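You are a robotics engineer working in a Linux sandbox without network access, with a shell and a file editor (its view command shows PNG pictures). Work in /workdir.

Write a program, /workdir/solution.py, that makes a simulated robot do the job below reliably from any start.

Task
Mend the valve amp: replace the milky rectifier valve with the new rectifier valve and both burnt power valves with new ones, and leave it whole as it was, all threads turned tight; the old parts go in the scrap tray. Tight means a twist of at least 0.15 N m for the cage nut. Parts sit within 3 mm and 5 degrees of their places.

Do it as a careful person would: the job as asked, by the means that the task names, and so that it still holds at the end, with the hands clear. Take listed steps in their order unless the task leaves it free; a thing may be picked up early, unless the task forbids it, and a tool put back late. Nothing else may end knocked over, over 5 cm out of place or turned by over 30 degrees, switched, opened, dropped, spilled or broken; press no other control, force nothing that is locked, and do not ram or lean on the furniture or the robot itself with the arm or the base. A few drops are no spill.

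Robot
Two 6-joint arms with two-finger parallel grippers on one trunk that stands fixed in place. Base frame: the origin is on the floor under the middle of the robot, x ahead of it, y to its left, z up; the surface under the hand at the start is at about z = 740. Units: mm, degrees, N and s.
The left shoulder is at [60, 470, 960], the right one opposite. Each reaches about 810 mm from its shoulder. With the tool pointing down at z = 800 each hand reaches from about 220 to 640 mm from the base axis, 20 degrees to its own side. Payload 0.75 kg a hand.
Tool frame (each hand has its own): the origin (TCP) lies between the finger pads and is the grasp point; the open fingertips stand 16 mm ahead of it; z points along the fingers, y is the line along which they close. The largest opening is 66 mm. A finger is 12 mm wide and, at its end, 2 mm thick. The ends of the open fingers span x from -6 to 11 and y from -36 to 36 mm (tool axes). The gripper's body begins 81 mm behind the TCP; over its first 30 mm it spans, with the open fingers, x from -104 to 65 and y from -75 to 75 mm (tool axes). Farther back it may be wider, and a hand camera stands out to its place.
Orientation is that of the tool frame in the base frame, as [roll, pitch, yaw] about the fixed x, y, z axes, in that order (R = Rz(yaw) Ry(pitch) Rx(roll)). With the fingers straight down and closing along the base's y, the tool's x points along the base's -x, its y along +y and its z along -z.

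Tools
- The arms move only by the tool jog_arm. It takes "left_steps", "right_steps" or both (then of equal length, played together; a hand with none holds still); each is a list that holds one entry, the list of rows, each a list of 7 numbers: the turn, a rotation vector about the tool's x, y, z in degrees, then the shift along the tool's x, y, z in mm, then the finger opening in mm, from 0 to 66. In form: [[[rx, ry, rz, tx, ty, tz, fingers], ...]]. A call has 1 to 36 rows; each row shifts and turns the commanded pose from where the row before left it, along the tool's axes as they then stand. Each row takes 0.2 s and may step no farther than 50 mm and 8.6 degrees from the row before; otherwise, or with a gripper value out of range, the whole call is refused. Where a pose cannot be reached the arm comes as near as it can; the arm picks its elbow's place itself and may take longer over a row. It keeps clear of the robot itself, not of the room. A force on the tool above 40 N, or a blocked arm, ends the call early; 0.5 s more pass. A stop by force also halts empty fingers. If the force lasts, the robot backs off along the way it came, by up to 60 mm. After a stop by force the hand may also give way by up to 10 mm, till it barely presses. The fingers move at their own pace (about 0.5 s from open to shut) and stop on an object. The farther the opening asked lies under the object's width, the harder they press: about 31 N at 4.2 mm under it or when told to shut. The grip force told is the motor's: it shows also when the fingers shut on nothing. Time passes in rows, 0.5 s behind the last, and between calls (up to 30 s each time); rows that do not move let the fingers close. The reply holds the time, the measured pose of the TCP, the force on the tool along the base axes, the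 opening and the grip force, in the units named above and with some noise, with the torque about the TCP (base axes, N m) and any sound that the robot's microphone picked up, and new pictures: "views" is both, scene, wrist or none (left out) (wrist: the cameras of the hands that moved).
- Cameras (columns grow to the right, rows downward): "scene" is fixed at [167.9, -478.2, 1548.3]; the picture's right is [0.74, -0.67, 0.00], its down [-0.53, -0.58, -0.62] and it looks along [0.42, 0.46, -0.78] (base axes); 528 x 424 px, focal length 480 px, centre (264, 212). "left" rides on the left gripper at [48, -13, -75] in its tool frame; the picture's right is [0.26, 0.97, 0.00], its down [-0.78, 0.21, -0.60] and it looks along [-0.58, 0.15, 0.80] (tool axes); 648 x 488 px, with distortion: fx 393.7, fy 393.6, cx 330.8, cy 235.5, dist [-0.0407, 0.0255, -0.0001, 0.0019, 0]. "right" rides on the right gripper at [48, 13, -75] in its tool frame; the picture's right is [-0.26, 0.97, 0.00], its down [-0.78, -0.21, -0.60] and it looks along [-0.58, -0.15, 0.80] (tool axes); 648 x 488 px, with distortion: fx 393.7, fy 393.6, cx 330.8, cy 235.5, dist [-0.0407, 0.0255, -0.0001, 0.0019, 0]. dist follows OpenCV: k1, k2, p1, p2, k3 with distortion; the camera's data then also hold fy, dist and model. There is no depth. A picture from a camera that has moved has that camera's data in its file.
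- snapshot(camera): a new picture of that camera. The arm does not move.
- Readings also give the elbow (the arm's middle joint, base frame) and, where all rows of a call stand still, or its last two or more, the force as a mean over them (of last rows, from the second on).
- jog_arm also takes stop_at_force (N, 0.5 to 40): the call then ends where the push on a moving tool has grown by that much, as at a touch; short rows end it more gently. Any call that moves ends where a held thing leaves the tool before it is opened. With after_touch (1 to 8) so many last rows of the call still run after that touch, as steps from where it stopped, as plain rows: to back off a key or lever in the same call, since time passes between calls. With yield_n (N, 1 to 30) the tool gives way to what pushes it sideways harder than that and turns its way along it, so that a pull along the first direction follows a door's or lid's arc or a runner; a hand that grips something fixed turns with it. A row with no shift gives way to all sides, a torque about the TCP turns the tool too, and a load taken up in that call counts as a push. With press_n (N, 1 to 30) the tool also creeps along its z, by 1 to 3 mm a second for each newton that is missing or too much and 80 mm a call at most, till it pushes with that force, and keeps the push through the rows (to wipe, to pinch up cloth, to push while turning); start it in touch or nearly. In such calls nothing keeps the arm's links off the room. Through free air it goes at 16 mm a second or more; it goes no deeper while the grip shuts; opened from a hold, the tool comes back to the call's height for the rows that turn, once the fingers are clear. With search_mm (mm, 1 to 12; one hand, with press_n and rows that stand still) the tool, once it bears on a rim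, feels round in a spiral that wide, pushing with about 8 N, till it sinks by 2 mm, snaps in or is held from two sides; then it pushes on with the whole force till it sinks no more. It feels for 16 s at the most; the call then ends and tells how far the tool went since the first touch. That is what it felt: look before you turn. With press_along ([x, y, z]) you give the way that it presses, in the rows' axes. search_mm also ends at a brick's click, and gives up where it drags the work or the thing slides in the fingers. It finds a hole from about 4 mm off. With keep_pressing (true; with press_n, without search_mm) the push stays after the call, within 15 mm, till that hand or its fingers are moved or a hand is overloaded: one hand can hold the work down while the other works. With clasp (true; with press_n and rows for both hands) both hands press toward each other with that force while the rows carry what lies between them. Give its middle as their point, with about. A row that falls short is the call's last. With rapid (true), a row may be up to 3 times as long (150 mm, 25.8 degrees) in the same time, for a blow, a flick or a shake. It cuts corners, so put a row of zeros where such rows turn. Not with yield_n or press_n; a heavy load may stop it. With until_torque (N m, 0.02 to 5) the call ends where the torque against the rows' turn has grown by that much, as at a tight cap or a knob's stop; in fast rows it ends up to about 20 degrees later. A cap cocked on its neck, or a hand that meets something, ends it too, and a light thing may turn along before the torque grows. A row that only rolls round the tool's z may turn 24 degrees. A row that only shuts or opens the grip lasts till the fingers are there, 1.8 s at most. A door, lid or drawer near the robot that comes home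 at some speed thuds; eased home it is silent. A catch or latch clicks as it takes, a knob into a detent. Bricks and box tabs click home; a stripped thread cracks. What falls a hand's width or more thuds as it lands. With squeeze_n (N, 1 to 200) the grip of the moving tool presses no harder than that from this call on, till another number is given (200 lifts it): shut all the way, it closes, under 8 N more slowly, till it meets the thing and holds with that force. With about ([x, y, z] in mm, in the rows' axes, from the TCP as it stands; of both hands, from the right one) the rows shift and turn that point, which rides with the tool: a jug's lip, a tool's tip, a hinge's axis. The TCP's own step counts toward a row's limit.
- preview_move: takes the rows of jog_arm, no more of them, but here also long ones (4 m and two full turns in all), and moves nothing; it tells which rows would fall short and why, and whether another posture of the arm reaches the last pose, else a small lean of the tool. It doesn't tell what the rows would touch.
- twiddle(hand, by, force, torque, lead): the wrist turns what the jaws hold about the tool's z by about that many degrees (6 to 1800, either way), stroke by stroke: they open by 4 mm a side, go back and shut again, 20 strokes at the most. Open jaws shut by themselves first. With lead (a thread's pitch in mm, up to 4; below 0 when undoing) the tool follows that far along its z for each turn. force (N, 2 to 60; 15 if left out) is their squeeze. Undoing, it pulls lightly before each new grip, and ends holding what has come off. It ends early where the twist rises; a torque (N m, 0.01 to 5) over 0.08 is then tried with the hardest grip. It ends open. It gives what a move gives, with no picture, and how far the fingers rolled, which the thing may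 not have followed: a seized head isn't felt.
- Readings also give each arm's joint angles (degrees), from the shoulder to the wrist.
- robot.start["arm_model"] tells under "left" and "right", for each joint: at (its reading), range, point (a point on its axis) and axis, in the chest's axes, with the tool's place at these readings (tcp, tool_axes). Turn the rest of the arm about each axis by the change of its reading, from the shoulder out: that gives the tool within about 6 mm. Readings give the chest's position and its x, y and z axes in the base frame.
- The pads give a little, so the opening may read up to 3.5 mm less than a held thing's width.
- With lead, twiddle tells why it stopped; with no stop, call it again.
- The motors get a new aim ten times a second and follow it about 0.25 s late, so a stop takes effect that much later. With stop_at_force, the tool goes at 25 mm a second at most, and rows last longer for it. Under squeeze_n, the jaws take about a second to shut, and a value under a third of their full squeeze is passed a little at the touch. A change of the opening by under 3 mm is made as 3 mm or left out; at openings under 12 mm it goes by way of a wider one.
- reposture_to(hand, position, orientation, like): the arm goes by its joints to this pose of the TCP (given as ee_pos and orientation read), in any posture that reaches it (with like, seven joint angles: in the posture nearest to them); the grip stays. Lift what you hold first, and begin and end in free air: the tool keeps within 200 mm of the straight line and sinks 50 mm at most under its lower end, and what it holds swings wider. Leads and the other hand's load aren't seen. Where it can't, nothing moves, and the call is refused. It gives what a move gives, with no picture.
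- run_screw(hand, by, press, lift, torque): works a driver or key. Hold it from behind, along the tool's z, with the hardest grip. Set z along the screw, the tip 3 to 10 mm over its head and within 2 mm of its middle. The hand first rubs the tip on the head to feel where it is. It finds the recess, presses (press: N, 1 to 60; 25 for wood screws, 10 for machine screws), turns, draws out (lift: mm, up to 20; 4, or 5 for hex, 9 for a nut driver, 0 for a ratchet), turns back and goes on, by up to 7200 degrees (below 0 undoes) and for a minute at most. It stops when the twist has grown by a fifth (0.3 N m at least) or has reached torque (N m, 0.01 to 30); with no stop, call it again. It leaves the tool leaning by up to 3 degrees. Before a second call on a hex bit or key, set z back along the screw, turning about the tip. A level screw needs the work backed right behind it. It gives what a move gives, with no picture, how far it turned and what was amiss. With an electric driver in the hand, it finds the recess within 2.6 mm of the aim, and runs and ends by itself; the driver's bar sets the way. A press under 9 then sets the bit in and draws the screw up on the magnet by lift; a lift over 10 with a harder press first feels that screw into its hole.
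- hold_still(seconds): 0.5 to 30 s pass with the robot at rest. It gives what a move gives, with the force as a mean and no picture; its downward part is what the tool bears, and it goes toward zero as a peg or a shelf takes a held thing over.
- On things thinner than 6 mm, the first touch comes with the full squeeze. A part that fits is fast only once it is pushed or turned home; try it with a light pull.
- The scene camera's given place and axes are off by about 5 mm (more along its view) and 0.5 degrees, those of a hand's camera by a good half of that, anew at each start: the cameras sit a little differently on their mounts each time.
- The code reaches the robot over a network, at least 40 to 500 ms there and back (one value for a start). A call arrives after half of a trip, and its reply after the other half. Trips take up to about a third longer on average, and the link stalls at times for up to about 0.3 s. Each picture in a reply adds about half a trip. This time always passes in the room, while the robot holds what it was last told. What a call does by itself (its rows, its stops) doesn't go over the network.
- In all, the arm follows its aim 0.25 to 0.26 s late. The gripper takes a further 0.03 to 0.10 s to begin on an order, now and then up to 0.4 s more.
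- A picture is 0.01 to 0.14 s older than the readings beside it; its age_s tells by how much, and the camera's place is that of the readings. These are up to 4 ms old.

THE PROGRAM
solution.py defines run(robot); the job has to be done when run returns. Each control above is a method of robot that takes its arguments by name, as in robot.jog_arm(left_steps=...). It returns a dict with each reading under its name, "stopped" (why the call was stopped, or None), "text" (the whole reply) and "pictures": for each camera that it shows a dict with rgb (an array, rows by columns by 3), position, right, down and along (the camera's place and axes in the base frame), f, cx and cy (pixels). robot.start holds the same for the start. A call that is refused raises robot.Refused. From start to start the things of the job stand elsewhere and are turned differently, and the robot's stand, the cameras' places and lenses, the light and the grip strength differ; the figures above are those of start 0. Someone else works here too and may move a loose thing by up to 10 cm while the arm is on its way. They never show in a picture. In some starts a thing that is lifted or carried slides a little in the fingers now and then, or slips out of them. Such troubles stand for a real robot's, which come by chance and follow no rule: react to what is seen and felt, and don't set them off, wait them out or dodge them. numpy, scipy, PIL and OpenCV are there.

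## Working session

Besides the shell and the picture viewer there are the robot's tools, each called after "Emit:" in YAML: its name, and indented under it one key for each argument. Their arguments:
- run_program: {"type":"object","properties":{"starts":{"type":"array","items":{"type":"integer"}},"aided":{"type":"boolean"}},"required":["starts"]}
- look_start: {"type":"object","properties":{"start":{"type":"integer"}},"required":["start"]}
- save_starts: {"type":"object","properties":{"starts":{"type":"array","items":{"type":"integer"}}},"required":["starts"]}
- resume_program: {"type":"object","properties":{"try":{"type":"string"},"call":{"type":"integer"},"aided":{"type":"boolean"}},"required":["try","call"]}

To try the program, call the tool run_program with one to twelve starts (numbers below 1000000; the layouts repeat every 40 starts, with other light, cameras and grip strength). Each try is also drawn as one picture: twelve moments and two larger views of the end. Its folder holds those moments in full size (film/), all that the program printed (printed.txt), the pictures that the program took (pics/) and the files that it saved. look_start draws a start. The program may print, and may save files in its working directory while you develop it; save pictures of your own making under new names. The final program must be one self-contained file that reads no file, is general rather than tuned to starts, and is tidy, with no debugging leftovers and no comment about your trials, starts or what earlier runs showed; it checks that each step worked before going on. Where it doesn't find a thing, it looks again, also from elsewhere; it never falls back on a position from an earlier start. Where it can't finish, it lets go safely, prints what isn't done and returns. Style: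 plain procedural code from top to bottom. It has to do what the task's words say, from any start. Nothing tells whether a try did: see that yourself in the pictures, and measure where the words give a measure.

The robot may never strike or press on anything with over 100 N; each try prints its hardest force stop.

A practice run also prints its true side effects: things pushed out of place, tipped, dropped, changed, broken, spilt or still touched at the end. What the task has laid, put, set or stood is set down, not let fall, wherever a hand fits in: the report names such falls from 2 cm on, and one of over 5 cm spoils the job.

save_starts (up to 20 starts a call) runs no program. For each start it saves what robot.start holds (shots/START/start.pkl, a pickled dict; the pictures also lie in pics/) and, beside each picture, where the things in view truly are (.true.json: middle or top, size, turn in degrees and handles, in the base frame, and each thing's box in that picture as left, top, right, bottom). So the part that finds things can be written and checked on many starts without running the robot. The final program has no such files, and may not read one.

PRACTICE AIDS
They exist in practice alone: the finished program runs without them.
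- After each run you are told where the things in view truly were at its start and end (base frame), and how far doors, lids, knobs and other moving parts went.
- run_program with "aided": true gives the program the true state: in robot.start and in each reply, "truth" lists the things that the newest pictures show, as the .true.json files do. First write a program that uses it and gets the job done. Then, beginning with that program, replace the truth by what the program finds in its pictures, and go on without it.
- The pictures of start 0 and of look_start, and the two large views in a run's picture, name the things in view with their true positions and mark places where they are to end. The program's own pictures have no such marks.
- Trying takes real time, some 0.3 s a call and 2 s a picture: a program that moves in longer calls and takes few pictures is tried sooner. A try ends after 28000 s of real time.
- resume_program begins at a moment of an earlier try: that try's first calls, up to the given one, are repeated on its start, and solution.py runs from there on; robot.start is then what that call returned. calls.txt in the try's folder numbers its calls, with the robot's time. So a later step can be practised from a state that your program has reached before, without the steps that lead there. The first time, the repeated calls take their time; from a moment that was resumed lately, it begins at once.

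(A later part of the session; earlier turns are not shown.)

```bash
cd /workdir; cat src/c_vision.py
```

```text
# ---------------------------------------------------------------- fitting shapes to pictures

ON_TABLE = (5, 5, 0, 0, 0, 3)                 # doubts about a pose, along and about its axes
FALLEN = (4, 4, 4, 5, 5, 5)
IN_HAND = (1.5, 0.6, 1.5, 0.7, 2.5, 0.7)
IN_PLACE = (0.5, 0.5, 0.5, 0.2, 0.2, 0.1)


def body(pose, parts=(), parent=None, spread=(0,) * 6, **more):
    """Something whose pose can be fitted; with a parent, the pose is relative to that body. `spread` is
    the doubt about it along and about its own axes or, if it is held, those of the hand."""
    return dict(pose=pose.copy(), parts=parts, parent=parent, spread=np.array(spread, float), held=False,
                step=np.zeros(6), doubt=np.zeros((6, 6)), match=0.0, seen=0, **more)


def own_pose(thing):
    step = shifted(np.eye(4), thing["step"])
    return step @ thing["pose"] if thing["held"] else thing["pose"] @ step


def world_pose(thing):
    pose = own_pose(thing)
    return pose if thing["parent"] is None else world_pose(thing["parent"]) @ pose


def camera_pose(picture):
    u, _, v = np.linalg.svd(np.column_stack([picture["right"], picture["down"], picture["along"]]))
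    pose = place(*picture["position"])
    pose[:3, :3] = u @ v
    return pose


def project(picture, points):
    """Pixels of points given in the camera's axes."""
    depth = np.maximum(points[..., 2], 1.0)
    x, y = np.clip(points[..., 0] / depth, -3, 3), np.clip(points[..., 1] / depth, -3, 3)
    k1, k2, p1, p2, _ = picture.get("dist", np.zeros(5))
    r2 = x * x + y * y
    k = 1 + k1 * r2 + k2 * r2 * r2
    u = x * k + 2 * p1 * x * y + p2 * (r2 + 2 * x * x)
    v = y * k + p1 * (r2 + 2 * y * y) + 2 * p2 * x * y
    return np.stack([picture["f"] * u + picture["cx"] - 0.5,
                     picture.get("fy", picture["f"]) * v + picture["cy"] - 0.5], -1)


def shades(picture):
    """Per pixel: lightness, redness and yellowness, then the plain colours."""
    if "shades" not in picture:
        colour = cv2.GaussianBlur(picture["rgb"].astype(np.float32), (0, 0), 0.7)
        r, g, b = np.moveaxis(colour, 2, 0)
        total = r + g + b + 40
        picture["shades"] = np.dstack([np.log(total), (r - 2 * g + b) / total, (g - b) / total]), colour
    return picture["shades"]


def hidden(shape, eye, points, margin):
    """Which of the points a convex part, grown by the margin, hides from the eye."""
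    planes = shape["planes"]
    start = planes[:, :3] @ eye + planes[:, 3] - margin
    slope = (points - eye) @ planes[:, :3].T
    cross = -start / np.where(np.abs(slope) < 1e-9, 1e-9, slope)
    enter = np.where(slope < -1e-9, cross, 0).max(1)
    leave = np.where(slope < -1e-9, 1, cross).min(1)
    return enter < np.minimum(leave, 1)


def outline(shape, look, parts, eye, spacing):
    """Points on a part's outline as seen from the eye, `spacing` radians apart, each with the way inward and
    its look. In front of another dark part, a dark one has no outline."""
    facing = [planes[:, :3] @ eye + planes[:, 3] > 0 for planes in (shape["one"], shape["two"])]
    a, b = shape["points"][shape["ends"][facing[0] != facing[1]].T]
    pieces = np.ceil(norm(b - a, axis=1) / 0.5).astype(int)
    edge = np.repeat(np.arange(len(a)), pieces)
    share = (np.arange(len(edge)) - np.repeat(np.cumsum(pieces) - pieces, pieces) + 0.5) / pieces[edge]
    points = a[edge] + share[:, None] * (b - a)[edge]
    inward = np.cross(points - eye, (b - a)[edge])
    angle = norm(inward, axis=1) / pieces[edge] / norm(points - eye, axis=1) ** 2
    inward *= (np.sign(inward @ (shape["points"].mean(0) - eye)) / (norm(inward, axis=1) + 1e-9))[:, None]
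    pick = np.diff(np.floor(np.cumsum(angle) / spacing + 0.5), prepend=0) > 0
    points, inward = points[pick], inward[pick]
    for other in parts:
        if look == other["looks"][0] == DARK and other is not shape:
            pick = ~hidden(other, eye, 2 * (points - 0.5 * inward) - eye, 0)
            points, inward = points[pick], inward[pick]
    return points, inward, np.tile(np.float32(look), (len(points), 1))


def shows(shape, eye):
    """Whether a part is well away from the eye and, if it is flat, isn't seen edge-on."""
    offset = eye - shape["points"].mean(0)
    return norm(offset) > 20 and (np.abs(offset[np.ptp(shape["points"], axis=0) < 0.3]) > 0.08 * norm(offset)).all()


def usable(picture, pixels, border=0):
    """Which of these pixels lie in the picture, off its border and off what was masked in it."""
    height, width = picture["rgb"].shape[:2]
    u, v = np.moveaxis(np.rint(pixels).astype(int), -1, 0)
    inside = (u >= border) & (u < width - border) & (v >= border) & (v < height - border)
    return inside & (picture["mask"][v * inside, u * inside] == 0) if "mask" in picture else inside


def mask(picture, camera, things):
    """Masks the known things in a picture, all but their plain parts."""
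    picture["mask"] = np.zeros(picture["rgb"].shape[:2], np.uint8)
    for thing in things:
        for shape in thing["parts"]:
            ahead = carry(inv(world_pose(camera)) @ world_pose(thing), shape["points"])
            if shape["opaque"] and not shape["plain"] and ahead[:, 2].min() > 15:
                cv2.fillConvexPoly(picture["mask"], cv2.convexHull(np.int32(project(picture, ahead))), 1)
    picture["mask"] = cv2.dilate(picture["mask"], np.ones((9, 9)))


def outlines(picture, camera, things, spacing=5.0):
    """For each thing, the points of its outline that the picture should show."""
    poses = [inv(world_pose(camera)) @ world_pose(thing) for thing in things]
    eyes = [inv(pose)[:3, 3] for pose in poses]
    found = []
    for thing, pose, eye in zip(things, poses, eyes):
        looks = [shape["looks"][int(lean(world_pose(thing)) > 45)] for shape in thing["parts"]]
        rims = [outline(shape, look, thing["parts"], eye, spacing / picture["f"])
                for shape, look in zip(thing["parts"], looks) if look and shows(shape, eye)]
        if not rims:
            continue
        points, inward, looks = (np.concatenate(column) for column in zip(*rims))
        ahead = carry(pose, points)
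        pixels = project(picture, ahead)
        keep = np.flatnonzero((ahead[:, 2] > 15) & usable(picture, pixels, 5))
        for other, other_pose, other_eye in zip(things, poses, eyes):
            there = carry(inv(other_pose), ahead)
            for shape in other["parts"]:
                if shape["opaque"] and len(keep):
                    keep = keep[~hidden(shape, other_eye, there[keep], -0.3 if other is thing else 0.5)]
        if len(keep):
            normals = project(picture, carry(pose, points[keep] + 0.1 * inward[keep])) - pixels[keep]
            found.append(dict(picture=picture, camera=camera, thing=thing, points=points[keep], looks=looks[keep],
                              normals=normals / (norm(normals, axis=1)[:, None] + 1e-12)))
    return found


def rim_pixels(rim):
    return project(rim["picture"], carry(inv(world_pose(rim["camera"])) @ world_pose(rim["thing"]), rim["points"]))


def contrast(looks, slopes):
    """How strongly a change of shades, going inward, fits a look: about 1 for a faint edge."""
    signed = np.einsum("...k,...k", looks, slopes)
    return np.where(looks.any(-1), signed, norm(slopes * (1, 2, 2), axis=-1)) / 0.05


def find_edges(rim, reach):
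    """Looks across the outline for the edge that fits best; notes where it lies and how clear it is."""
    pixels, normals = rim_pixels(rim), rim["normals"]
    steps = np.arange(-reach - 3, reach + 4)
    line = pixels[:, None] + steps[:, None] * normals[:, None]
    along = normals[:, None, ::-1] * (1, -1)
    slopes = []
    for image in shades(rim["picture"]):
        profile = sum(cv2.remap(image, (line + k * along).astype(np.float32), None, cv2.INTER_LINEAR,
                                borderMode=cv2.BORDER_REPLICATE) for k in (-1.2, 0, 1.2)) / 3
        slopes.append((profile[:, 2:] - profile[:, :-2]) / 2)
    steps = steps[1:-1]
    strength = contrast(rim["looks"][:, None], slopes[0])
    peak = (strength >= np.roll(strength, 1, 1)) & (strength >= np.roll(strength, -1, 1)) & (np.abs(steps) <= reach)
    merit = np.sqrt(np.clip(strength, 0, 6)) * peak * np.exp(-(steps / reach) ** 2)
    rows, best = np.arange(len(pixels)), merit.argmax(1).clip(2, len(steps) - 3)
    clear = (strength * peak)[rows, best]
    sharp = norm(slopes[1], axis=2)
    best += np.stack([sharp[rows, best + k] for k in (-1, 0, 1)]).argmax(0) - 1
    before, here, after = (sharp[rows, best + k] for k in (-1, 0, 1))
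    offset = steps[best] + np.clip((before - after) / np.minimum(2 * (before - 2 * here + after), -1e-6), -0.6, 0.6)
    rim["edges"] = pixels + offset[:, None] * normals
    rim["clear"] = np.clip(clear * 2 - 1, 0, 1)


def misfit(rim):
    return ((rim_pixels(rim) - rim["edges"]) * rim["normals"]).sum(1)


def moving_parts(views):
    """The (body, axis) pairs that a fit may change."""
    bodies = {}
    for _, camera, things in views:
        for thing in (camera, *things):
            while thing is not None:
                bodies[id(thing)], thing = thing, thing["parent"]
    return [(thing, axis) for thing in bodies.values() for axis in np.flatnonzero(thing["spread"])]


def slopes_of(measure, free):
    """A measure, and its change per unit of doubt in each free axis."""
    value, columns = measure(), []
    for thing, axis in free:
        thing["step"][axis] += 0.01
        columns.append((measure() - value) * thing["spread"][axis] / 0.01)
        thing["step"][axis] -= 0.01
    return value, np.stack(columns, -1)


def refine(views, reaches=(10, 6, 4, 3, 2), spacing=5.0):
    """Moves the bodies of the (picture, camera, things) views till their outlines lie on edges.
    Each thing is told which share of its outline matches; the number of matching points is returned."""
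    free = moving_parts(views)
    rims = []
    for reach in reaches:
        rims = [rim for view in views for rim in outlines(*view, spacing)]
        if not rims:
            break
        for rim in rims:
            find_edges(rim, reach)
        clear = np.concatenate([rim["clear"] for rim in rims])
        if free:
            error, slopes = slopes_of(lambda: np.concatenate([misfit(rim) for rim in rims]), free)
            known = np.array([thing["step"][axis] / thing["spread"][axis] for thing, axis in free])
            change = np.zeros(len(free))
            for scale in reach * np.array([0.6, 0.4, 0.3, 0.25, 0.25]):
                weights = clear / (1 + ((error + slopes @ change) / scale) ** 2) ** 2 / (1 + scale) ** 2
                doubt = inv(slopes.T * weights @ slopes + np.eye(len(free)))
                change = -doubt @ (slopes.T @ (weights * error) + known)
            for (thing, axis), amount, row in zip(free, change, doubt):
                thing["step"][axis] += amount * thing["spread"][axis]
                own = [other is thing for other, _ in free]
                thing["doubt"][axis, thing["spread"] > 0] = row[own] * thing["spread"][axis] * thing["spread"][thing["spread"] > 0]
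    total = 0.0
    for thing in {id(thing): thing for view in views for thing in view[2]}.values():
        hits = [rim["clear"] * (np.abs(misfit(rim)) < 1.2) for rim in rims if rim["thing"] is thing]
        hits = np.concatenate(hits) if hits else np.zeros(0)
        thing["seen"], thing["match"] = len(hits), hits.sum() / max(len(hits), 1)
        total += hits.sum()
    return total


def gradients(picture, blur):
    key = "gradients", blur
    if key not in picture:
        image = cv2.GaussianBlur(shades(picture)[0], (0, 0), blur)
        picture[key] = np.stack(np.gradient(image, axis=(1, 0)), 2) * blur
    return picture[key]


def agreement(picture, blur, pixels, normals, looks):
    """For each set of outline pixels, how well it lies on fitting edges of the blurred picture."""
    inside = usable(picture, pixels)
    u, v = np.moveaxis(np.rint(pixels).astype(int), -1, 0) * inside
    change = gradients(picture, blur)[v, u]
    across = change[..., 0, :] * normals[..., :1] + change[..., 1, :] * normals[..., 1:]
    along = change[..., 0, :] * normals[..., 1:] - change[..., 1, :] * normals[..., :1]
    strength = contrast(looks, across) - 0.5 * np.abs(contrast(looks, along))
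    return (inside * np.tanh(np.maximum(strength, 0) / 2)).sum(-1)


def search(views, tries=5):
    """Like refine, but from farther off: scatters guesses over the bodies' doubt and refines the best."""
    free = moving_parts(views)
    rims = [rim for view in views for rim in outlines(*view, 11.0)]
    if not rims:
        return refine(views)
    motions = [slopes_of(lambda: rim_pixels(rim), free) for rim in rims]
    dice = np.random.default_rng(0)
    start = np.array([thing["step"][axis] / thing["spread"][axis] for thing, axis in free])
    guesses = dice.normal(size=(5000, len(free))) - start
    for blur, kept, jitter in ((6, 150, 0.3), (6, 100, 0.15), (3, 60, 0.08), (3, 40, 0)):
        merit = -0.5 * ((guesses + start) ** 2).sum(1)
        for rim, (pixels, slopes) in zip(rims, motions):
            merit += agreement(rim["picture"], blur, pixels + np.einsum("ijk,gk->gij", slopes, guesses),
                               rim["normals"].astype(np.float32), rim["looks"])
        guesses = guesses[np.argsort(-merit)[:kept]]
        if jitter:
            guesses = np.concatenate([guesses, (guesses + jitter * dice.normal(size=(15, *guesses.shape))).reshape(-1, len(free))])
    slopes = np.concatenate([slopes.reshape(-1, len(free)) for _, slopes in motions])
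    chosen = [np.zeros(len(free))]
    for guess in guesses:
        if len(chosen) <= tries and all(np.abs(slopes @ (guess - other)).mean() > 3 for other in chosen):
            chosen.append(guess)
    results = []
    for guess in chosen:
        for (thing, axis), amount in zip(free, guess + start):
            thing["step"][axis] = amount * thing["spread"][axis]
        merit = refine(views, (10, 5, 3), 8.0)
        steps = np.array([thing["step"][axis] / thing["spread"][axis] for thing, axis in free])
        results.append((merit - 0.5 * steps @ steps, steps))
    for (thing, axis), amount in zip(free, max(results, key=lambda result: result[0])[1]):
        thing["step"][axis] = amount * thing["spread"][axis]
    return refine(views, (4, 3, 2))


def floor_map(things):
    """The height of the table and of all that stands on it, for squares of 2 mm around the robot."""
    floor = np.full((1000, 1000), TABLE, np.float32)
    solids = [carry(world_pose(thing), shape["points"]) for thing in things for shape in thing["parts"] if shape["solid"]]
    for points in sorted(solids, key=lambda points: points[:, 2].max()):
        cv2.fillConvexPoly(floor, cv2.convexHull(np.int32(points[:, :2] / 2 + 500)), points[:, 2].max())
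    return floor


def resting(floor, thing, stance, spots):
    """Where a thing in this stance comes to rest when it is lowered onto the floor at these spots."""
    ends = np.concatenate([shape["points"][shape["ends"]] for shape in thing["parts"] if shape["solid"]])
    points = carry(stance, np.concatenate([ends[:, 0] + share * (ends[:, 1] - ends[:, 0]) for share in (0, 0.33, 0.67)]))
    points = points[np.argsort(points[:, 2])]
    points = points[np.unique(np.rint(points[:, :2] / 8), axis=0, return_index=True)[1]]
    x, y = np.int32((spots[:, None, :2] + points[:, :2]) / 2 + 500).clip(0, 999).T
    return np.column_stack([spots[:, :2], (floor[y, x].T - points[:, 2]).max(1)])


def edge_maps(picture, look, width):
    """For each of 16 directions: how clearly an edge of this look, however faint, crosses a window around each pixel."""
    key = "edges", tuple(look), width
    if key not in picture:
        right, down = np.moveaxis(gradients(picture, 1.0), 2, 0)
        maps = []
        for angle in np.arange(16, dtype=np.float32) * np.pi / 8:
            across = contrast(look, right * np.cos(angle) + down * np.sin(angle))
            along = contrast(look, right * np.sin(angle) - down * np.cos(angle))
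            clear = np.tanh(np.maximum(across - 1.5 * np.abs(along) - 0.1, 0) / 0.5) * (picture.get("mask", 0) == 0)
            maps.append(cv2.blur(cv2.dilate(np.float32(clear), np.ones((width, width))), (3, 3)))
        picture[key] = np.float16(maps - 0.7 * np.mean(maps, 0) - 0.1)
    return picture[key]


def likeness(picture, camera, things, shifts, width):
    """How well the outline of these things lies on the picture's edges, for each of these shifts."""
    to_camera, merits = inv(world_pose(camera)), np.zeros(len(shifts))
    for rim in outlines(dict(f=picture["f"], cx=1250, cy=1250, rgb=np.empty((2500, 2500, 0))), camera, things, width):
        points = carry(world_pose(rim["thing"]), rim["points"]) + shifts[:, None]
        pixels = project(picture, np.float32(carry(to_camera, points)))
        inside = usable(picture, pixels)
        u, v = np.moveaxis(np.rint(pixels).astype(int), -1, 0) * inside
        ways = np.rint(np.arctan2(*rim["normals"].T[::-1]) * 8 / np.pi).astype(int) % 16
        for look in np.unique(rim["looks"], axis=0):
            own = (rim["looks"] == look).all(1)
            merits += (edge_maps(picture, look, width)[ways[own], v[:, own], u[:, own]] * inside[:, own]).sum(1, float)
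    return merits


def doubt_about(thing):
    """The doubt about a loose thing: less if it stands upright on the table."""
    return ON_TABLE if abs(thing["pose"][2, 3] - TABLE) + lean(thing["pose"]) < 0.1 else FALLEN


def hunt(views, thing, stances, centre, reach, pitch=5, floor=None, tries=6):
    """Tries a thing in these stances at all places within reach of a centre, at its height or else on a floor.
    The likeliest are fitted in full, and the best of those is kept."""
    side = np.arange(-reach, reach + 1, pitch)
    offsets = np.stack([*np.meshgrid(side, side), np.zeros((len(side), len(side)))], -1).reshape(-1, 3)
    spots, tiles = centre + offsets, np.rint(offsets / (reach + 1)) @ (1, 10, 0)
    places = np.array([spots if floor is None else resting(floor, thing, stance, spots) for stance in stances])
    things = views[0][2]
    group = [other for other in things if thing is other or thing is other["parent"]]
    merits = np.zeros(places.shape[:2])
    for tile in np.unique(tiles):
        for row, stance, near in zip(merits, stances, places[:, tiles == tile]):
            thing["pose"], thing["step"] = place(*near.mean(0)) @ stance, np.zeros(6)
            for picture, camera, _ in views:
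                row[tiles == tile] += likeness(picture, camera, group, near - near.mean(0), pitch // 2 * 2 + 3)
    results = []
    for _ in range(tries):
        k, n = np.unravel_index(merits.argmax(), merits.shape)
        alike = [norm(rotvec(inv(stances[k]) @ stance)) < 25 for stance in stances]
        merits[np.ix_(alike, norm(spots - spots[n], axis=1) < 4 * pitch)] = -np.inf
        thing["pose"] = place(*places[k, n]) @ stances[k]
        thing["spread"] = np.array(doubt_about(thing), float)
        for other in things:
            other["step"] = np.zeros(6)
        search(views, 3)
        merit = sum((other["match"] - 0.3) * other["seen"] for other in group) - 100 * (thing["seen"] < 10)
        results.append((merit, [dict(other) for other in things]))
    for other, state in zip(things, max(results, key=lambda result: result[0])[1]):
        other.update(state)
    refine(views, (3, 2))
```

```bash
cd /workdir; cat src/d_arm.py
```

```text
# ---------------------------------------------------------------- the arms: geometry, true poses, moves

UPPER_ARM, FOREARM, WRIST = np.hypot(300, 60), 300.0, 200.0
LIMITS = np.array([[-170, -100, 22, -170, 8, -170], [170, 68, 170, 170, 120, 170]])
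FRICTION = np.array([0.15, 1.1, 0.3, 0.05, 0.15, 0.1])       # degrees by which a joint trails its aim
STIFFNESS = np.array([2.75, 4.5, 6.3, 1.0, 2.6, 1.0])        # N m for each degree
WARP_DOUBT = np.array([3.5] * 6 + [12, 12, 4] + [1.2] * 3 + [0.3] * 3)
PADS = (3.5, 0, 8)                                           # the point of the tool at which things are gripped


class Trouble(Exception):
    """A step didn't work."""


def forward(arm, joints):
    """The tool's pose as it is read at these six joint angles."""
    waist, shoulder, elbow, twist, pitch, roll = joints
    return (upright(60, 470 * arm["side"], 960, waist) @ turn(y=shoulder) @ place(60, 0, 300) @ turn(y=elbow)
            @ upright(0, 0, FOREARM, twist) @ turn(y=pitch) @ upright(0, 0, WRIST, roll))


def backward(arm, pose):
    """The joint angles at which the tool reads this pose."""
    x, y, z = pose[:3, 3] - WRIST * pose[:3, 2] - (60, 470 * arm["side"], 960)
    span = min(norm((x, y, z)), UPPER_ARM + FOREARM - 1e-6)
    waist, slope = np.degrees([np.arctan2(y, x), np.arctan2(np.hypot(x, y), z)])
    upper, lower = (np.degrees(np.arccos((a * a + span * span - b * b) / (2 * a * span)))
                    for a, b in ((UPPER_ARM, FOREARM), (FOREARM, UPPER_ARM)))
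    shoulder = slope - upper - np.degrees(np.arctan2(60, 300))
    wrist = inv(turn(z=waist) @ turn(y=slope + lower)) @ pose
    return np.array([waist, shoulder, slope + lower - shoulder,
                     *Rotation.from_matrix(wrist[:3, :3]).as_euler("ZYZ", degrees=True)])


def true_pose(arm, joints, warp=None):
    """Where the tool truly is. The warp holds six joint offsets, a shift of the arm and a local rest."""
    warp = arm["warp"] if warp is None else warp
    return shifted(place(*warp[6:9]) @ forward(arm, joints + warp[:6]), warp[9:])


def joints_for(arm, pose):
    warp = arm["warp"]
    return backward(arm, place(*-warp[6:9]) @ pose @ inv(shifted(np.eye(4), warp[9:]))) - warp[:6]


def ease(arm, *poses):
    """How many degrees the joints stay from their limits at these poses."""
    joints = np.array([joints_for(arm, pose) for pose in poses])
    return min((joints - LIMITS[0]).min(), (LIMITS[1] - joints).min())


def slopes_by(function, values):
    here = function(values)
    return np.array([gap_between(here, function(values + 0.01 * axis)) / 0.01 for axis in np.eye(len(values))]).T


def new_arm(robot, name):
    arm = dict(robot=robot, name=name, side=1 if name == "left" else -1, grip=66.0, gap=None, load=None, heard="",
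               hand=body(np.eye(4)), warp=np.zeros(15), doubt=np.diag(WARP_DOUBT ** 2), learned=None,
               lag=np.stack([np.zeros(6), FRICTION], 1), lag_doubt=np.zeros((6, 2, 2)))
    arm["lag_doubt"][:, 0, 0], arm["lag_doubt"][:, 1, 1] = 0.3, (0.3 * FRICTION) ** 2
    note(arm, robot.start)
    arm["aim"] = forward(arm, arm["joints"])
    arm["told_mount"] = inv(arm["aim"]) @ camera_pose(robot.start["pictures"][name])
    arm["camera"] = body(arm["told_mount"], parent=arm["hand"])
    return arm


def set_joints(arm, read_pose):
    arm["joints"] = backward(arm, read_pose)
    arm["hand"]["pose"], arm["hand"]["step"] = true_pose(arm, arm["joints"]), np.zeros(6)


def note(arm, reply):
    """Takes the arm's readings from a reply."""
    name = arm["name"]
    pose = place(*reply[name + "_ee_pos"])
    pose[:3, :3] = Rotation.from_euler("xyz", reply[name + "_orientation"], degrees=True).as_matrix()
    set_joints(arm, pose)
    if arm["gap"] != reply[name + "_finger_gap"]:
        arm["gap"] = reply[name + "_finger_gap"]
        arm["hand"]["parts"] = hand_shape(arm["gap"])
    arm["force"] = np.array(reply.get(name + "_mean force", reply[name + "_wrist_force"]))
    arm["heard"] += str(reply.get("heard", ""))


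def where(arm):
    return world_pose(arm["hand"])


def play(arm, steps, rest=2, **options):
    """Plays (aimed joint angles, finger opening) steps. Tells whether they ended at a torque that was asked for."""
    rows, aim = [], arm["aim"]
    for joints, grip in steps:
        goal = forward(arm, joints)
        step = gap_between(aim, goal)
        most = 23.0 if norm(step[:5]) < 1e-6 else 8.4
        for left in range(int(max(norm(step[:3]) / 48, norm(step[3:]) / most)) + 1, 0, -1):
            step = gap_between(aim, goal) / left
            aim = shifted(aim, step)
            rows.append(([*step[3:], *step[:3], grip], aim))
    rows += [([0, 0, 0, 0, 0, 0, rows[-1][0][6]], aim)] * rest
    for first in range(0, len(rows), 36):
        chunk = rows[first:first + 36]
        order = {arm["name"] + "_steps": [[[float(value) for value in row] for row, _ in chunk]]}
        reply = arm["robot"].jog_arm(**order, views="none", **options)
        note(arm, reply)
        arm["aim"], arm["grip"] = chunk[-1][1], chunk[-1][0][6]
        if reply["stopped"] or "out of reach" in reply["text"]:
            arm["aim"] = forward(arm, arm["joints"])
            arm["lag_doubt"][:, 0, 0] += 0.3
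            if "torque grew" in str(reply["stopped"]):
                return True
            raise Trouble(f"the {arm['name']} arm was stopped: {reply['stopped'] or 'out of reach'}")
    if arm["load"] is not None and arm["gap"] < 5:
        raise Trouble(f"the {arm['load']['name']} slipped out")
    return False


def aim_for(arm, joints, way=0.0):
    """What to aim at for the soft joints to end at these angles, each coming the given way."""
    return joints + arm["lag"][:, 0] + arm["lag"][:, 1] * way


def learn_lag(arm, aim, way, moved):
    """Updates each joint's sag and friction from how far it trails its aim after a free move."""
    for joint in np.flatnonzero(way):
        doubt, slope = arm["lag_doubt"][joint], np.array([1, way[joint]])
        doubt[0, 0] += 0.004 + 0.003 * min(abs(moved[joint]), 30)
        gain = doubt @ slope / (slope @ doubt @ slope + 0.03)
        arm["lag"][joint] += gain * (aim[joint] - arm["joints"][joint] - slope @ arm["lag"][joint])
        doubt -= np.outer(gain, slope @ doubt)


def straight(arm, start, poses, pace):
    """The joint angles that take the true tool in straight lines through the poses, `pace` mm apart."""
    path = []
    for goal in poses:
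        shift, spin = goal[:3, 3] - start[:3, 3], rotvec(inv(start) @ goal)
        count = int(max(norm(shift) / pace, norm(spin) / min(pace, 7.0))) + 1
        path += [joints_for(arm, place(*share * shift) @ start @ turn(*share * spin))
                 for share in np.arange(1, count + 1) / count]
        start = goal
    return path


def lead(arm, path):
    """The steps that lead the joints along a path, ahead of their friction, and the way each goes at last."""
    steps, before, way = [], arm["joints"], np.zeros(6)
    for joints in path:
        if (joints < LIMITS[0]).any() or (joints > LIMITS[1]).any():
            raise Trouble(f"the {arm['name']} arm can't reach its place")
        moves = np.abs(joints - before) > 0.04
        way, before = np.where(moves, np.sign(joints - before), way), np.where(moves, joints, before)
        steps.append((aim_for(arm, joints, way), arm["grip"]))
    return steps, way


def follow(arm, path):
    """Follows a path, and leaves the joints resting in the middle of their friction. Tells whether the hand is free."""
    (steps, way), before = lead(arm, path), arm["joints"]
    play(arm, steps + steps[-1:] * 3 + [(aim_for(arm, path[-1]), arm["grip"])], rest=1)
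    if norm(gap_between(true_pose(arm, path[-1]), where(arm))[:3]) > 25:
        raise Trouble(f"the {arm['name']} arm met something on its way")
    free = arm["force"][2] < 5.5 and norm(arm["force"]) < 14
    if free:
        learn_lag(arm, steps[-1][0], way, arm["joints"] - before)
    return free


def miss_of(arm, pose, point=PADS):
    """How far a point of the tool is off its place at this pose, in base axes."""
    return carry(where(arm), point) - carry(pose, point)


def move(arm, *poses, pace=20.0, within=np.inf, point=PADS):
    """Moves in straight lines, and corrects till a point of the tool is within so much of its goal
    (twice that in height) or the hand touches something."""
    for _ in range(6):
        free, poses = follow(arm, straight(arm, where(arm), poses, pace)), poses[-1:]
        askew = norm(gap_between(poses[0], where(arm))[3:])
        if not free or max(norm(miss_of(arm, poses[0], point) * (1, 1, 0.5)), askew) < within:
            break


def set_grip(arm, opening):
    aim = aim_for(arm, arm["joints"])
    play(arm, [(aim, arm["grip"]), (aim, opening)])


def push(arm, poses, force, point=PADS):
    """Leads the tool along poses at which something holds it back, so that it bears on that with an upward force."""
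    path = [joints_for(arm, pose) for pose in poses]
    slopes = slopes_by(lambda joints: true_pose(arm, joints) @ place(*point), path[0])[:3]
    give = np.degrees(slopes.T @ poses[0][2, :3] * force) / 1000 / STIFFNESS
    aims = [aim_for(arm, joints + give, np.clip((joints + give - before) / 0.2, -1, 1))
            for before, joints in zip([arm["joints"]] + path, path)]
    ramp = list(np.linspace(backward(arm, arm["aim"]), aims[0], 5)[1:])
    play(arm, [(aim, arm["grip"]) for aim in ramp + aims[1:]], rest=3)


def pull(arm, height, most):
    """Draws straight up, harder and harder. Tells whether the hand rose by this height under `most` newtons."""
    start, force, rise = where(arm), 3.0, 0.0
    while -arm["force"][2] < most and force < 2 * most + 10:
        force += 3
        push(arm, [up(start, rise)], force)
        risen = where(arm)[2, 3] - start[2, 3]
        if risen > height:
            return True
        force, rise = force - min(max(risen - rise, 0), 3), max(risen, rise)
    return False


def lower(arm, pose, most=15.0):
    """Lowers the hand toward and past the pose at which it should touch down, till it does."""
    for depth in np.arange(0, most + 1, 3.0):
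        goal = up(pose, -depth)
        play(arm, lead(arm, straight(arm, where(arm), [goal], 5.0))[0], rest=3)
        if where(arm)[2, 3] > goal[2, 3] + 2 and arm["force"][2] > 2.5:
            return
    raise Trouble(f"the {arm['name']} hand found nothing to set its load on")


def surface(parts):
    """Points spread over convex parts."""
    points = []
    for shape in parts:
        corners = shape["points"][::len(shape["points"]) // 17 * 2 + 1]
        one, two = np.triu_indices(len(corners), 1)
        points += [corners] + [corners[one] + share * (corners[two] - corners[one]) for share in (0.2, 0.4, 0.6, 0.8)]
    return np.concatenate(points)


def clearance(cell, arm, poses, gap=None, but=()):
    """For each pose, how far the hand and its load, or else the empty hand with this opening, would stay from
    the table and all else that is known, up to 30 mm."""
    load = arm["load"] if gap is None else None
    points = surface(hand_shape(arm["gap"] if gap is None else gap))
    if load is not None:
        points = np.concatenate([points, carry(load["pose"], surface(load["parts"]))])
    points = np.stack([carry(pose, points) for pose in poses])
    distances = np.minimum(points[..., 2] - TABLE, 30.0)
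    for thing in cell["things"]:
        if not among(thing, (arm["hand"], load, *but)):
            there = carry(inv(world_pose(thing)), points)
            for shape in filter(lambda shape: shape["solid"], thing["parts"]):
                near = ((there > shape["points"].min(0) - 30) & (there < shape["points"].max(0) + 30)).all(-1)
                planes = shape["planes"]
                distances[near] = np.minimum(distances[near], (there[near] @ planes[:, :3].T + planes[:, 3]).max(1))
    return distances.min(1)


def among(thing, things):
    return any(thing is other for other in things)


def travel(cell, arm, goal):
    """Goes to a pose by the lowest way that is clear: up, over by the joints, and down."""
    start, best = where(arm), (-np.inf, None)
    room = min(18.0, *clearance(cell, arm, [start, goal]) - 2)
    top, rises = max(start[2, 3], goal[2, 3]), (0, 30, 60, 100, 150, 210)
    heights = [(top + one, top + two) for one in rises for two in rises]
    for one, two in [(start[2, 3], goal[2, 3])] + sorted(heights, key=lambda pair: (max(pair), -min(pair))):
        ends = up(start, one - start[2, 3]), up(goal, two - goal[2, 3])
        one, two = (joints_for(arm, pose).clip(*LIMITS) for pose in ends)
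        over = list(np.linspace(one, two, int(np.abs((two - one) * (1.5, 1.5, 1.2, 1, 1, 1)).max() / 6) + 2))
        path = np.clip(straight(arm, start, ends[:1], 30) + over + straight(arm, ends[1], [goal], 30), *LIMITS)
        checks = [true_pose(arm, joints) for a, b in zip(path, path[1:]) for joints in (a, (a + b) / 2)]
        best = max(best, (clearance(cell, arm, checks).min(), path), key=lambda way: way[0])
        if best[0] > room:
            break
    if best[0] < min(room, 8.0):
        raise Trouble(f"the {arm['name']} arm finds no clear way")
    follow(arm, best[1])
```

```bash
cd /workdir; cat src/e_look.py; cat src/g_run.py
```

```text
# ---------------------------------------------------------------- looking: what is where, and where the hands truly are

def warp_slopes(arm):
    return slopes_by(lambda warp: true_pose(arm, arm["joints"], warp), arm["warp"])


def facing(arm, target, way, tilt, distance):
    """The hand's pose at which its camera sees the target between the fingertips, from this far."""
    pose, eye = hand_pose(0, 0, 0, way, tilt), arm["told_mount"][:3, 3]
    sight = ((0, 0, 10) - eye) / norm((0, 0, 10) - eye)
    return place(*target - carry(pose, eye + distance * sight)) @ pose


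def photograph(arm):
    """Takes a picture with a hand's camera and frees the hand for a fit by the doubt about its pose."""
    picture = arm["picture"] = arm["robot"].snapshot(camera=arm["name"])["pictures"][arm["name"]]
    away = 1e3 if arm["learned"] is None else norm(gap_between(arm["learned"], where(arm)) * (1, 1, 1, 3, 3, 3))
    keep = np.where(np.arange(15) < 9, 1, 0.9 * np.exp(-away / 150))
    arm["warp"] *= keep
    arm["doubt"] = np.outer(keep, keep) * arm["doubt"] + np.diag((1 - keep ** 2) * WARP_DOUBT ** 2)
    set_joints(arm, camera_pose(picture) @ inv(arm["told_mount"]))
    slopes = warp_slopes(arm)
    arm["hand"]["spread"] = 1.2 * np.sqrt(np.diag(slopes @ arm["doubt"] @ slopes.T))
    return picture


def learn_warp(arm):
    """Changes the warp so that it gives the hand's fitted pose."""
    seen = where(arm)
    for _ in range(3):
        slopes = warp_slopes(arm)
        link = arm["doubt"] @ slopes.T
        arm["warp"] += link @ inv(slopes @ link) @ gap_between(true_pose(arm, arm["joints"]), seen)
    noise = 9 * arm["hand"]["doubt"] + np.diag([0.04] * 3 + [0.005] * 3)
    arm["doubt"] -= link @ inv(slopes @ link + noise) @ link.T
    arm["hand"]["pose"], arm["hand"]["step"], arm["learned"] = seen, np.zeros(6), seen


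def fix(thing, keep=True):
    """Ends a thing's fit: it stays as fitted, or else as it was."""
    if keep:
        thing["pose"] = own_pose(thing)
    thing["step"], thing["spread"] = np.zeros(6), np.zeros(6)


def attach(thing, parent, held=False):
    pose = world_pose(thing)
    thing.update(pose=pose if parent is None else inv(world_pose(parent)) @ pose, parent=parent, held=held)


def root_of(thing):
    return thing if thing["parent"] is None else root_of(thing["parent"])


def share_matched(things):
    return sum(thing["match"] * thing["seen"] for thing in things) / (sum(thing["seen"] for thing in things) + 6)


def matches(cell, thing):
    """Whether a thing, with what stands on it, fitted the last pictures."""
    return share_matched([other for other in cell["things"] if thing is other or thing is other["parent"]]) > 0.5


def look(cell, arms, loose=()):
    """Fits the hands and the loose (thing, spread) pairs to new pictures of these hands' cameras.
    Tells whether the hands and the first loose thing fit; a poor fit changes nothing."""
    roots = [cell["amp"], cell["left"]["hand"], cell["right"]["hand"]] + [root_of(thing) for thing, _ in loose]
    things = [thing for thing in cell["things"] if among(root_of(thing), roots)]
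    views = [(photograph(arm), arm["camera"], things) for arm in arms]
    for thing, spread in loose:
        thing["spread"] = np.array(spread, float)

    def fits(share):
        return share_matched(things) > share and all(matches(cell, thing) for thing, _ in loose[:1])

    search(views)
    for unsure in (things, [thing for thing, _ in loose]):
        if unsure and not fits(0.62):
            for thing in unsure:
                thing["spread"] *= 2.5
            search(views)
    good = fits(0.5)
    for thing, _ in loose:
        fix(thing, good and matches(cell, thing))
    for arm in arms:
        if good:
            learn_warp(arm)
        fix(arm["hand"], False)
    return good


def calibrate_camera(arm):
    """Finds how the camera truly sits, from the fingers in its pictures at several openings."""
    robot, name = arm["robot"], arm["name"]
    shots = [(robot.start["pictures"][name], robot.start[name + "_finger_gap"])]
    for opening in (20, 42, 66):
        set_grip(arm, opening)
        shots.append((robot.snapshot(camera=name)["pictures"][name], arm["gap"]))
    arm["told_mount"] = inv(forward(arm, arm["joints"])) @ camera_pose(shots[-1][0])
    camera = body(arm["told_mount"], spread=[2.6] * 3 + [0.3] * 3)
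    fingers = [body(np.eye(4), hand_shape(gap, (-1, 0, -2))) for _, gap in shots]
    search([(picture, camera, [pair]) for (picture, _), pair in zip(shots, fingers)], 8)
    arm["camera"]["pose"] = own_pose(camera)
    return share_matched(fingers) > 0.65


def find_amp(cell, arm):
    """Seeks the amp with a hand's camera. Gives the hand's pose in the amp's axes, and the amp's pose."""
    for y, way in ((0, 30), (-90, 25), (90, 30), (0, 45)):
        travel(cell, arm, facing(arm, (520, y, TABLE + 40), -way * arm["side"], 8, 450))
        if not calibrate_camera(arm):
            continue
        picture = photograph(arm)
        amp = body(np.eye(4), amp_shape())
        cage = body(place(z=DECK), cage_shape(), amp)
        arm["hand"]["spread"] = np.array([6, 6, 6, 3, 3, 1.0])
        stances = [turn(z=yaw) for yaw in range(-30, 31, 4)]
        hunt([(picture, arm["camera"], [arm["hand"], amp, cage])], amp, stances, (520, 0, TABLE), 170, 10)
        hand = inv(own_pose(amp)) @ where(arm)
        fix(arm["hand"], False)
        if amp["seen"] > 100 and min(share_matched([amp]), share_matched([cage])) > 0.5 and share_matched([amp, cage]) > 0.65:
            return hand, own_pose(amp)
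    raise Trouble("the amp wasn't found")


def bearing(arm, point):
    """The compass direction from an arm's shoulder to a point."""
    return np.degrees(np.arctan2(point[1] - 470 * arm["side"], point[0] - 60))


def other_arm(cell, arm):
    return cell["right" if arm is cell["left"] else "left"]


def park(cell, arm):
    pose = hand_pose(320, 300 * arm["side"], 1020, -30 * arm["side"], 10)
    if norm(miss_of(arm, pose)) > 40:
        travel(cell, arm, pose)


def peer(cell, arm, target, distance, aside=0):
    """Brings a hand's camera to see a point from this far. Tells whether it can."""
    for tilt in (0, 15, -15, 30):
        pose = facing(arm, target, bearing(arm, target) + aside, tilt, distance)
        if ease(arm, pose) > 3 and clearance(cell, arm, [pose])[0] > 20:
            travel(cell, arm, pose)
            return True
    return False


def corners_of(thing):
    return np.concatenate([shape["points"] for shape in thing["parts"] if shape["solid"]])


def middle_of(thing):
    return (corners_of(thing).min(0) + corners_of(thing).max(0)) / 2


def all_but(cell, thing):
    """All that is known, but for the hands, a thing and what stands on it."""
    roots = thing, cell["left"]["hand"], cell["right"]["hand"]
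    return [other for other in cell["things"] if not among(root_of(other), roots)]


def survey_view(cell, arm, thing):
    """A new view in which to hunt for a thing; whatever else is known can only hide it there."""
    look(cell, [arm])
    group = [other for other in cell["things"] if root_of(other) is thing]
    others = [body(world_pose(other), [dict(shape, looks=(None, None)) for shape in other["parts"]])
              for other in cell["things"] if not among(other, group)]
    camera = body(world_pose(arm["camera"]))
    if "kind" in thing:
        mask(arm["picture"], camera, others)
    return arm["picture"], camera, group + others


def settle(cell, thing):
    """Notes that a loose thing is in its seat, or rests flat on what is under it, if it was seen nearly so."""
    pose, middle, seat = thing["pose"], middle_of(thing), thing["seat"]
    if seat and norm((pose - world_pose(seat))[:2, 3]) < 8 and lean(pose) < 10:
        return attach(thing, seat["parent"])
    floor = floor_map(all_but(cell, thing))
    for tilt in thing["tilts"]:
        stance = turn(z=heading(pose)) @ turn(y=tilt) @ place(*-middle)
        flat = place(*resting(floor, thing, stance, carry(pose, [middle]))[0]) @ stance
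        if norm(gap_between(flat, pose)) < 13:
            thing["pose"] = flat


def lose(cell, thing):
    """Notes that a thing has to be found, somewhere around where it was."""
    pose = world_pose(thing)
    thing.update(pose=upright(*pose[:2, 3], TABLE, heading(pose)), parent=None, held=False)
    cell["lost"] = thing


def confirm(cell, arm, thing):
    """Takes a closer look at where a lost thing is thought to be. Tells whether it is there."""
    target, size = carry(thing["pose"], middle_of(thing)), np.ptp(corners_of(thing), axis=0).max()
    if not any(peer(cell, arm, target, size + distance) for distance in (150, 230)):
        return False
    if look(cell, [arm], [(thing, doubt_about(thing))]):
        settle(cell, thing)
        cell["lost"] = None
    return cell["lost"] is None


def find(cell, thing):
    """Seeks a thing in its seat and then ever farther around where it was, with one hand's camera and then the other's."""
    lose(cell, thing)
    last, floor, views = thing["pose"], floor_map(all_but(cell, thing)), []
    stances = [turn(z=heading(last) + yaw) @ turn(y=tilt) @ place(*-middle_of(thing)) for tilt in thing["tilts"]
               for yaw in ([0] if thing["round"] and tilt % 180 == 0 else range(-90, 90, thing["yaw_step"]))]
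    for arm in thing["arm"], other_arm(cell, thing["arm"]):
        park(cell, other_arm(cell, arm))
        if thing["seat"] and norm((last - world_pose(thing["seat"]))[:2, 3]) < 60:
            thing["pose"] = world_pose(thing["seat"])
            if confirm(cell, arm, thing):
                return
        for x, y, aside in ((0, 0, 0), (0, 0, -50), (0, 0, 50), (-150, 0, 0), (0, 150, 0), (0, -150, 0),
                            (-150, 150, 0), (-150, -150, 0), (120, 0, 0)):
            target, thing["pose"] = carry(last, (0, 0, 30)) + (x, y, 0), last
            if peer(cell, arm, target, 380, aside):
                views = [survey_view(cell, arm, thing)] + views[:2]
                hunt(views, thing, stances, target, 140, floor=floor)
                fix(thing)
                if matches(cell, thing) and confirm(cell, arm, thing):
                    return
    raise Trouble(f"the {thing['name']} wasn't found")


def sight(cell, arm, thing):
    """Looks at a thing from nearby; it has to be about where it was."""
    root = root_of(thing)
    loose = [(root, doubt_about(root))] * (root is not cell["amp"]) + [(thing, IN_PLACE)] * (root is not thing)
    seen = look(cell, [arm], loose)
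    if not (seen and matches(cell, thing)):
        lose(cell, thing if seen else loose[0][0])
        raise Trouble(f"the {thing['name']} isn't where it was")


# ---------------------------------------------------------------- the job as a whole

def recover(cell):
    """After trouble: frees the hands from the work, and finds what is lost."""
    for arm in cell["left"], cell["right"]:
        note(arm, arm["robot"].hold_still(seconds=0.5))
        load = arm["load"]
        if load is not None and arm["gap"] > 5:
            pull(arm, 20, 12)
        elif arm["gap"] < 60 or where(arm)[2, 3] < TABLE + 220:
            if load is not None:
                lose(cell, load)
            release(arm)
    if cell["lost"] is not None:
        find(cell, cell["lost"])


def attempt(robot, cell, step, *arguments):
    """Does a step, beginning it anew after trouble. Tells whether it worked."""
    for count in range(7):
        try:
            if count:
                recover(cell)
            step(cell, *arguments)
            return True
        except (Trouble, robot.Refused) as trouble:
            print(f"Trouble: {trouble}.")
    return False


def withdraw(cell, arm):
    """Sets down what a hand still holds, and takes the hand away from the work."""
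    cell["lost"] = None
    if arm["load"] is not None:
        put_down(cell, arm)
    park(cell, arm)


def run(robot):
    left, right = new_arm(robot, "left"), new_arm(robot, "right")
    cell = dict(left=left, right=right, lost=None, things=[left["hand"], right["hand"], body(np.eye(4), stand_shape())])
    for number, (_, *step) in enumerate(STEPS):
        if not attempt(robot, cell, *step):
            print("Not done:", "; ".join(text for text, *_ in STEPS[number:]) + ".")
            break
    else:
        print("The amp is mended.")
    for arm in sorted((left, right), key=lambda arm: arm["load"] is not None):
        attempt(robot, cell, withdraw, arm)
```

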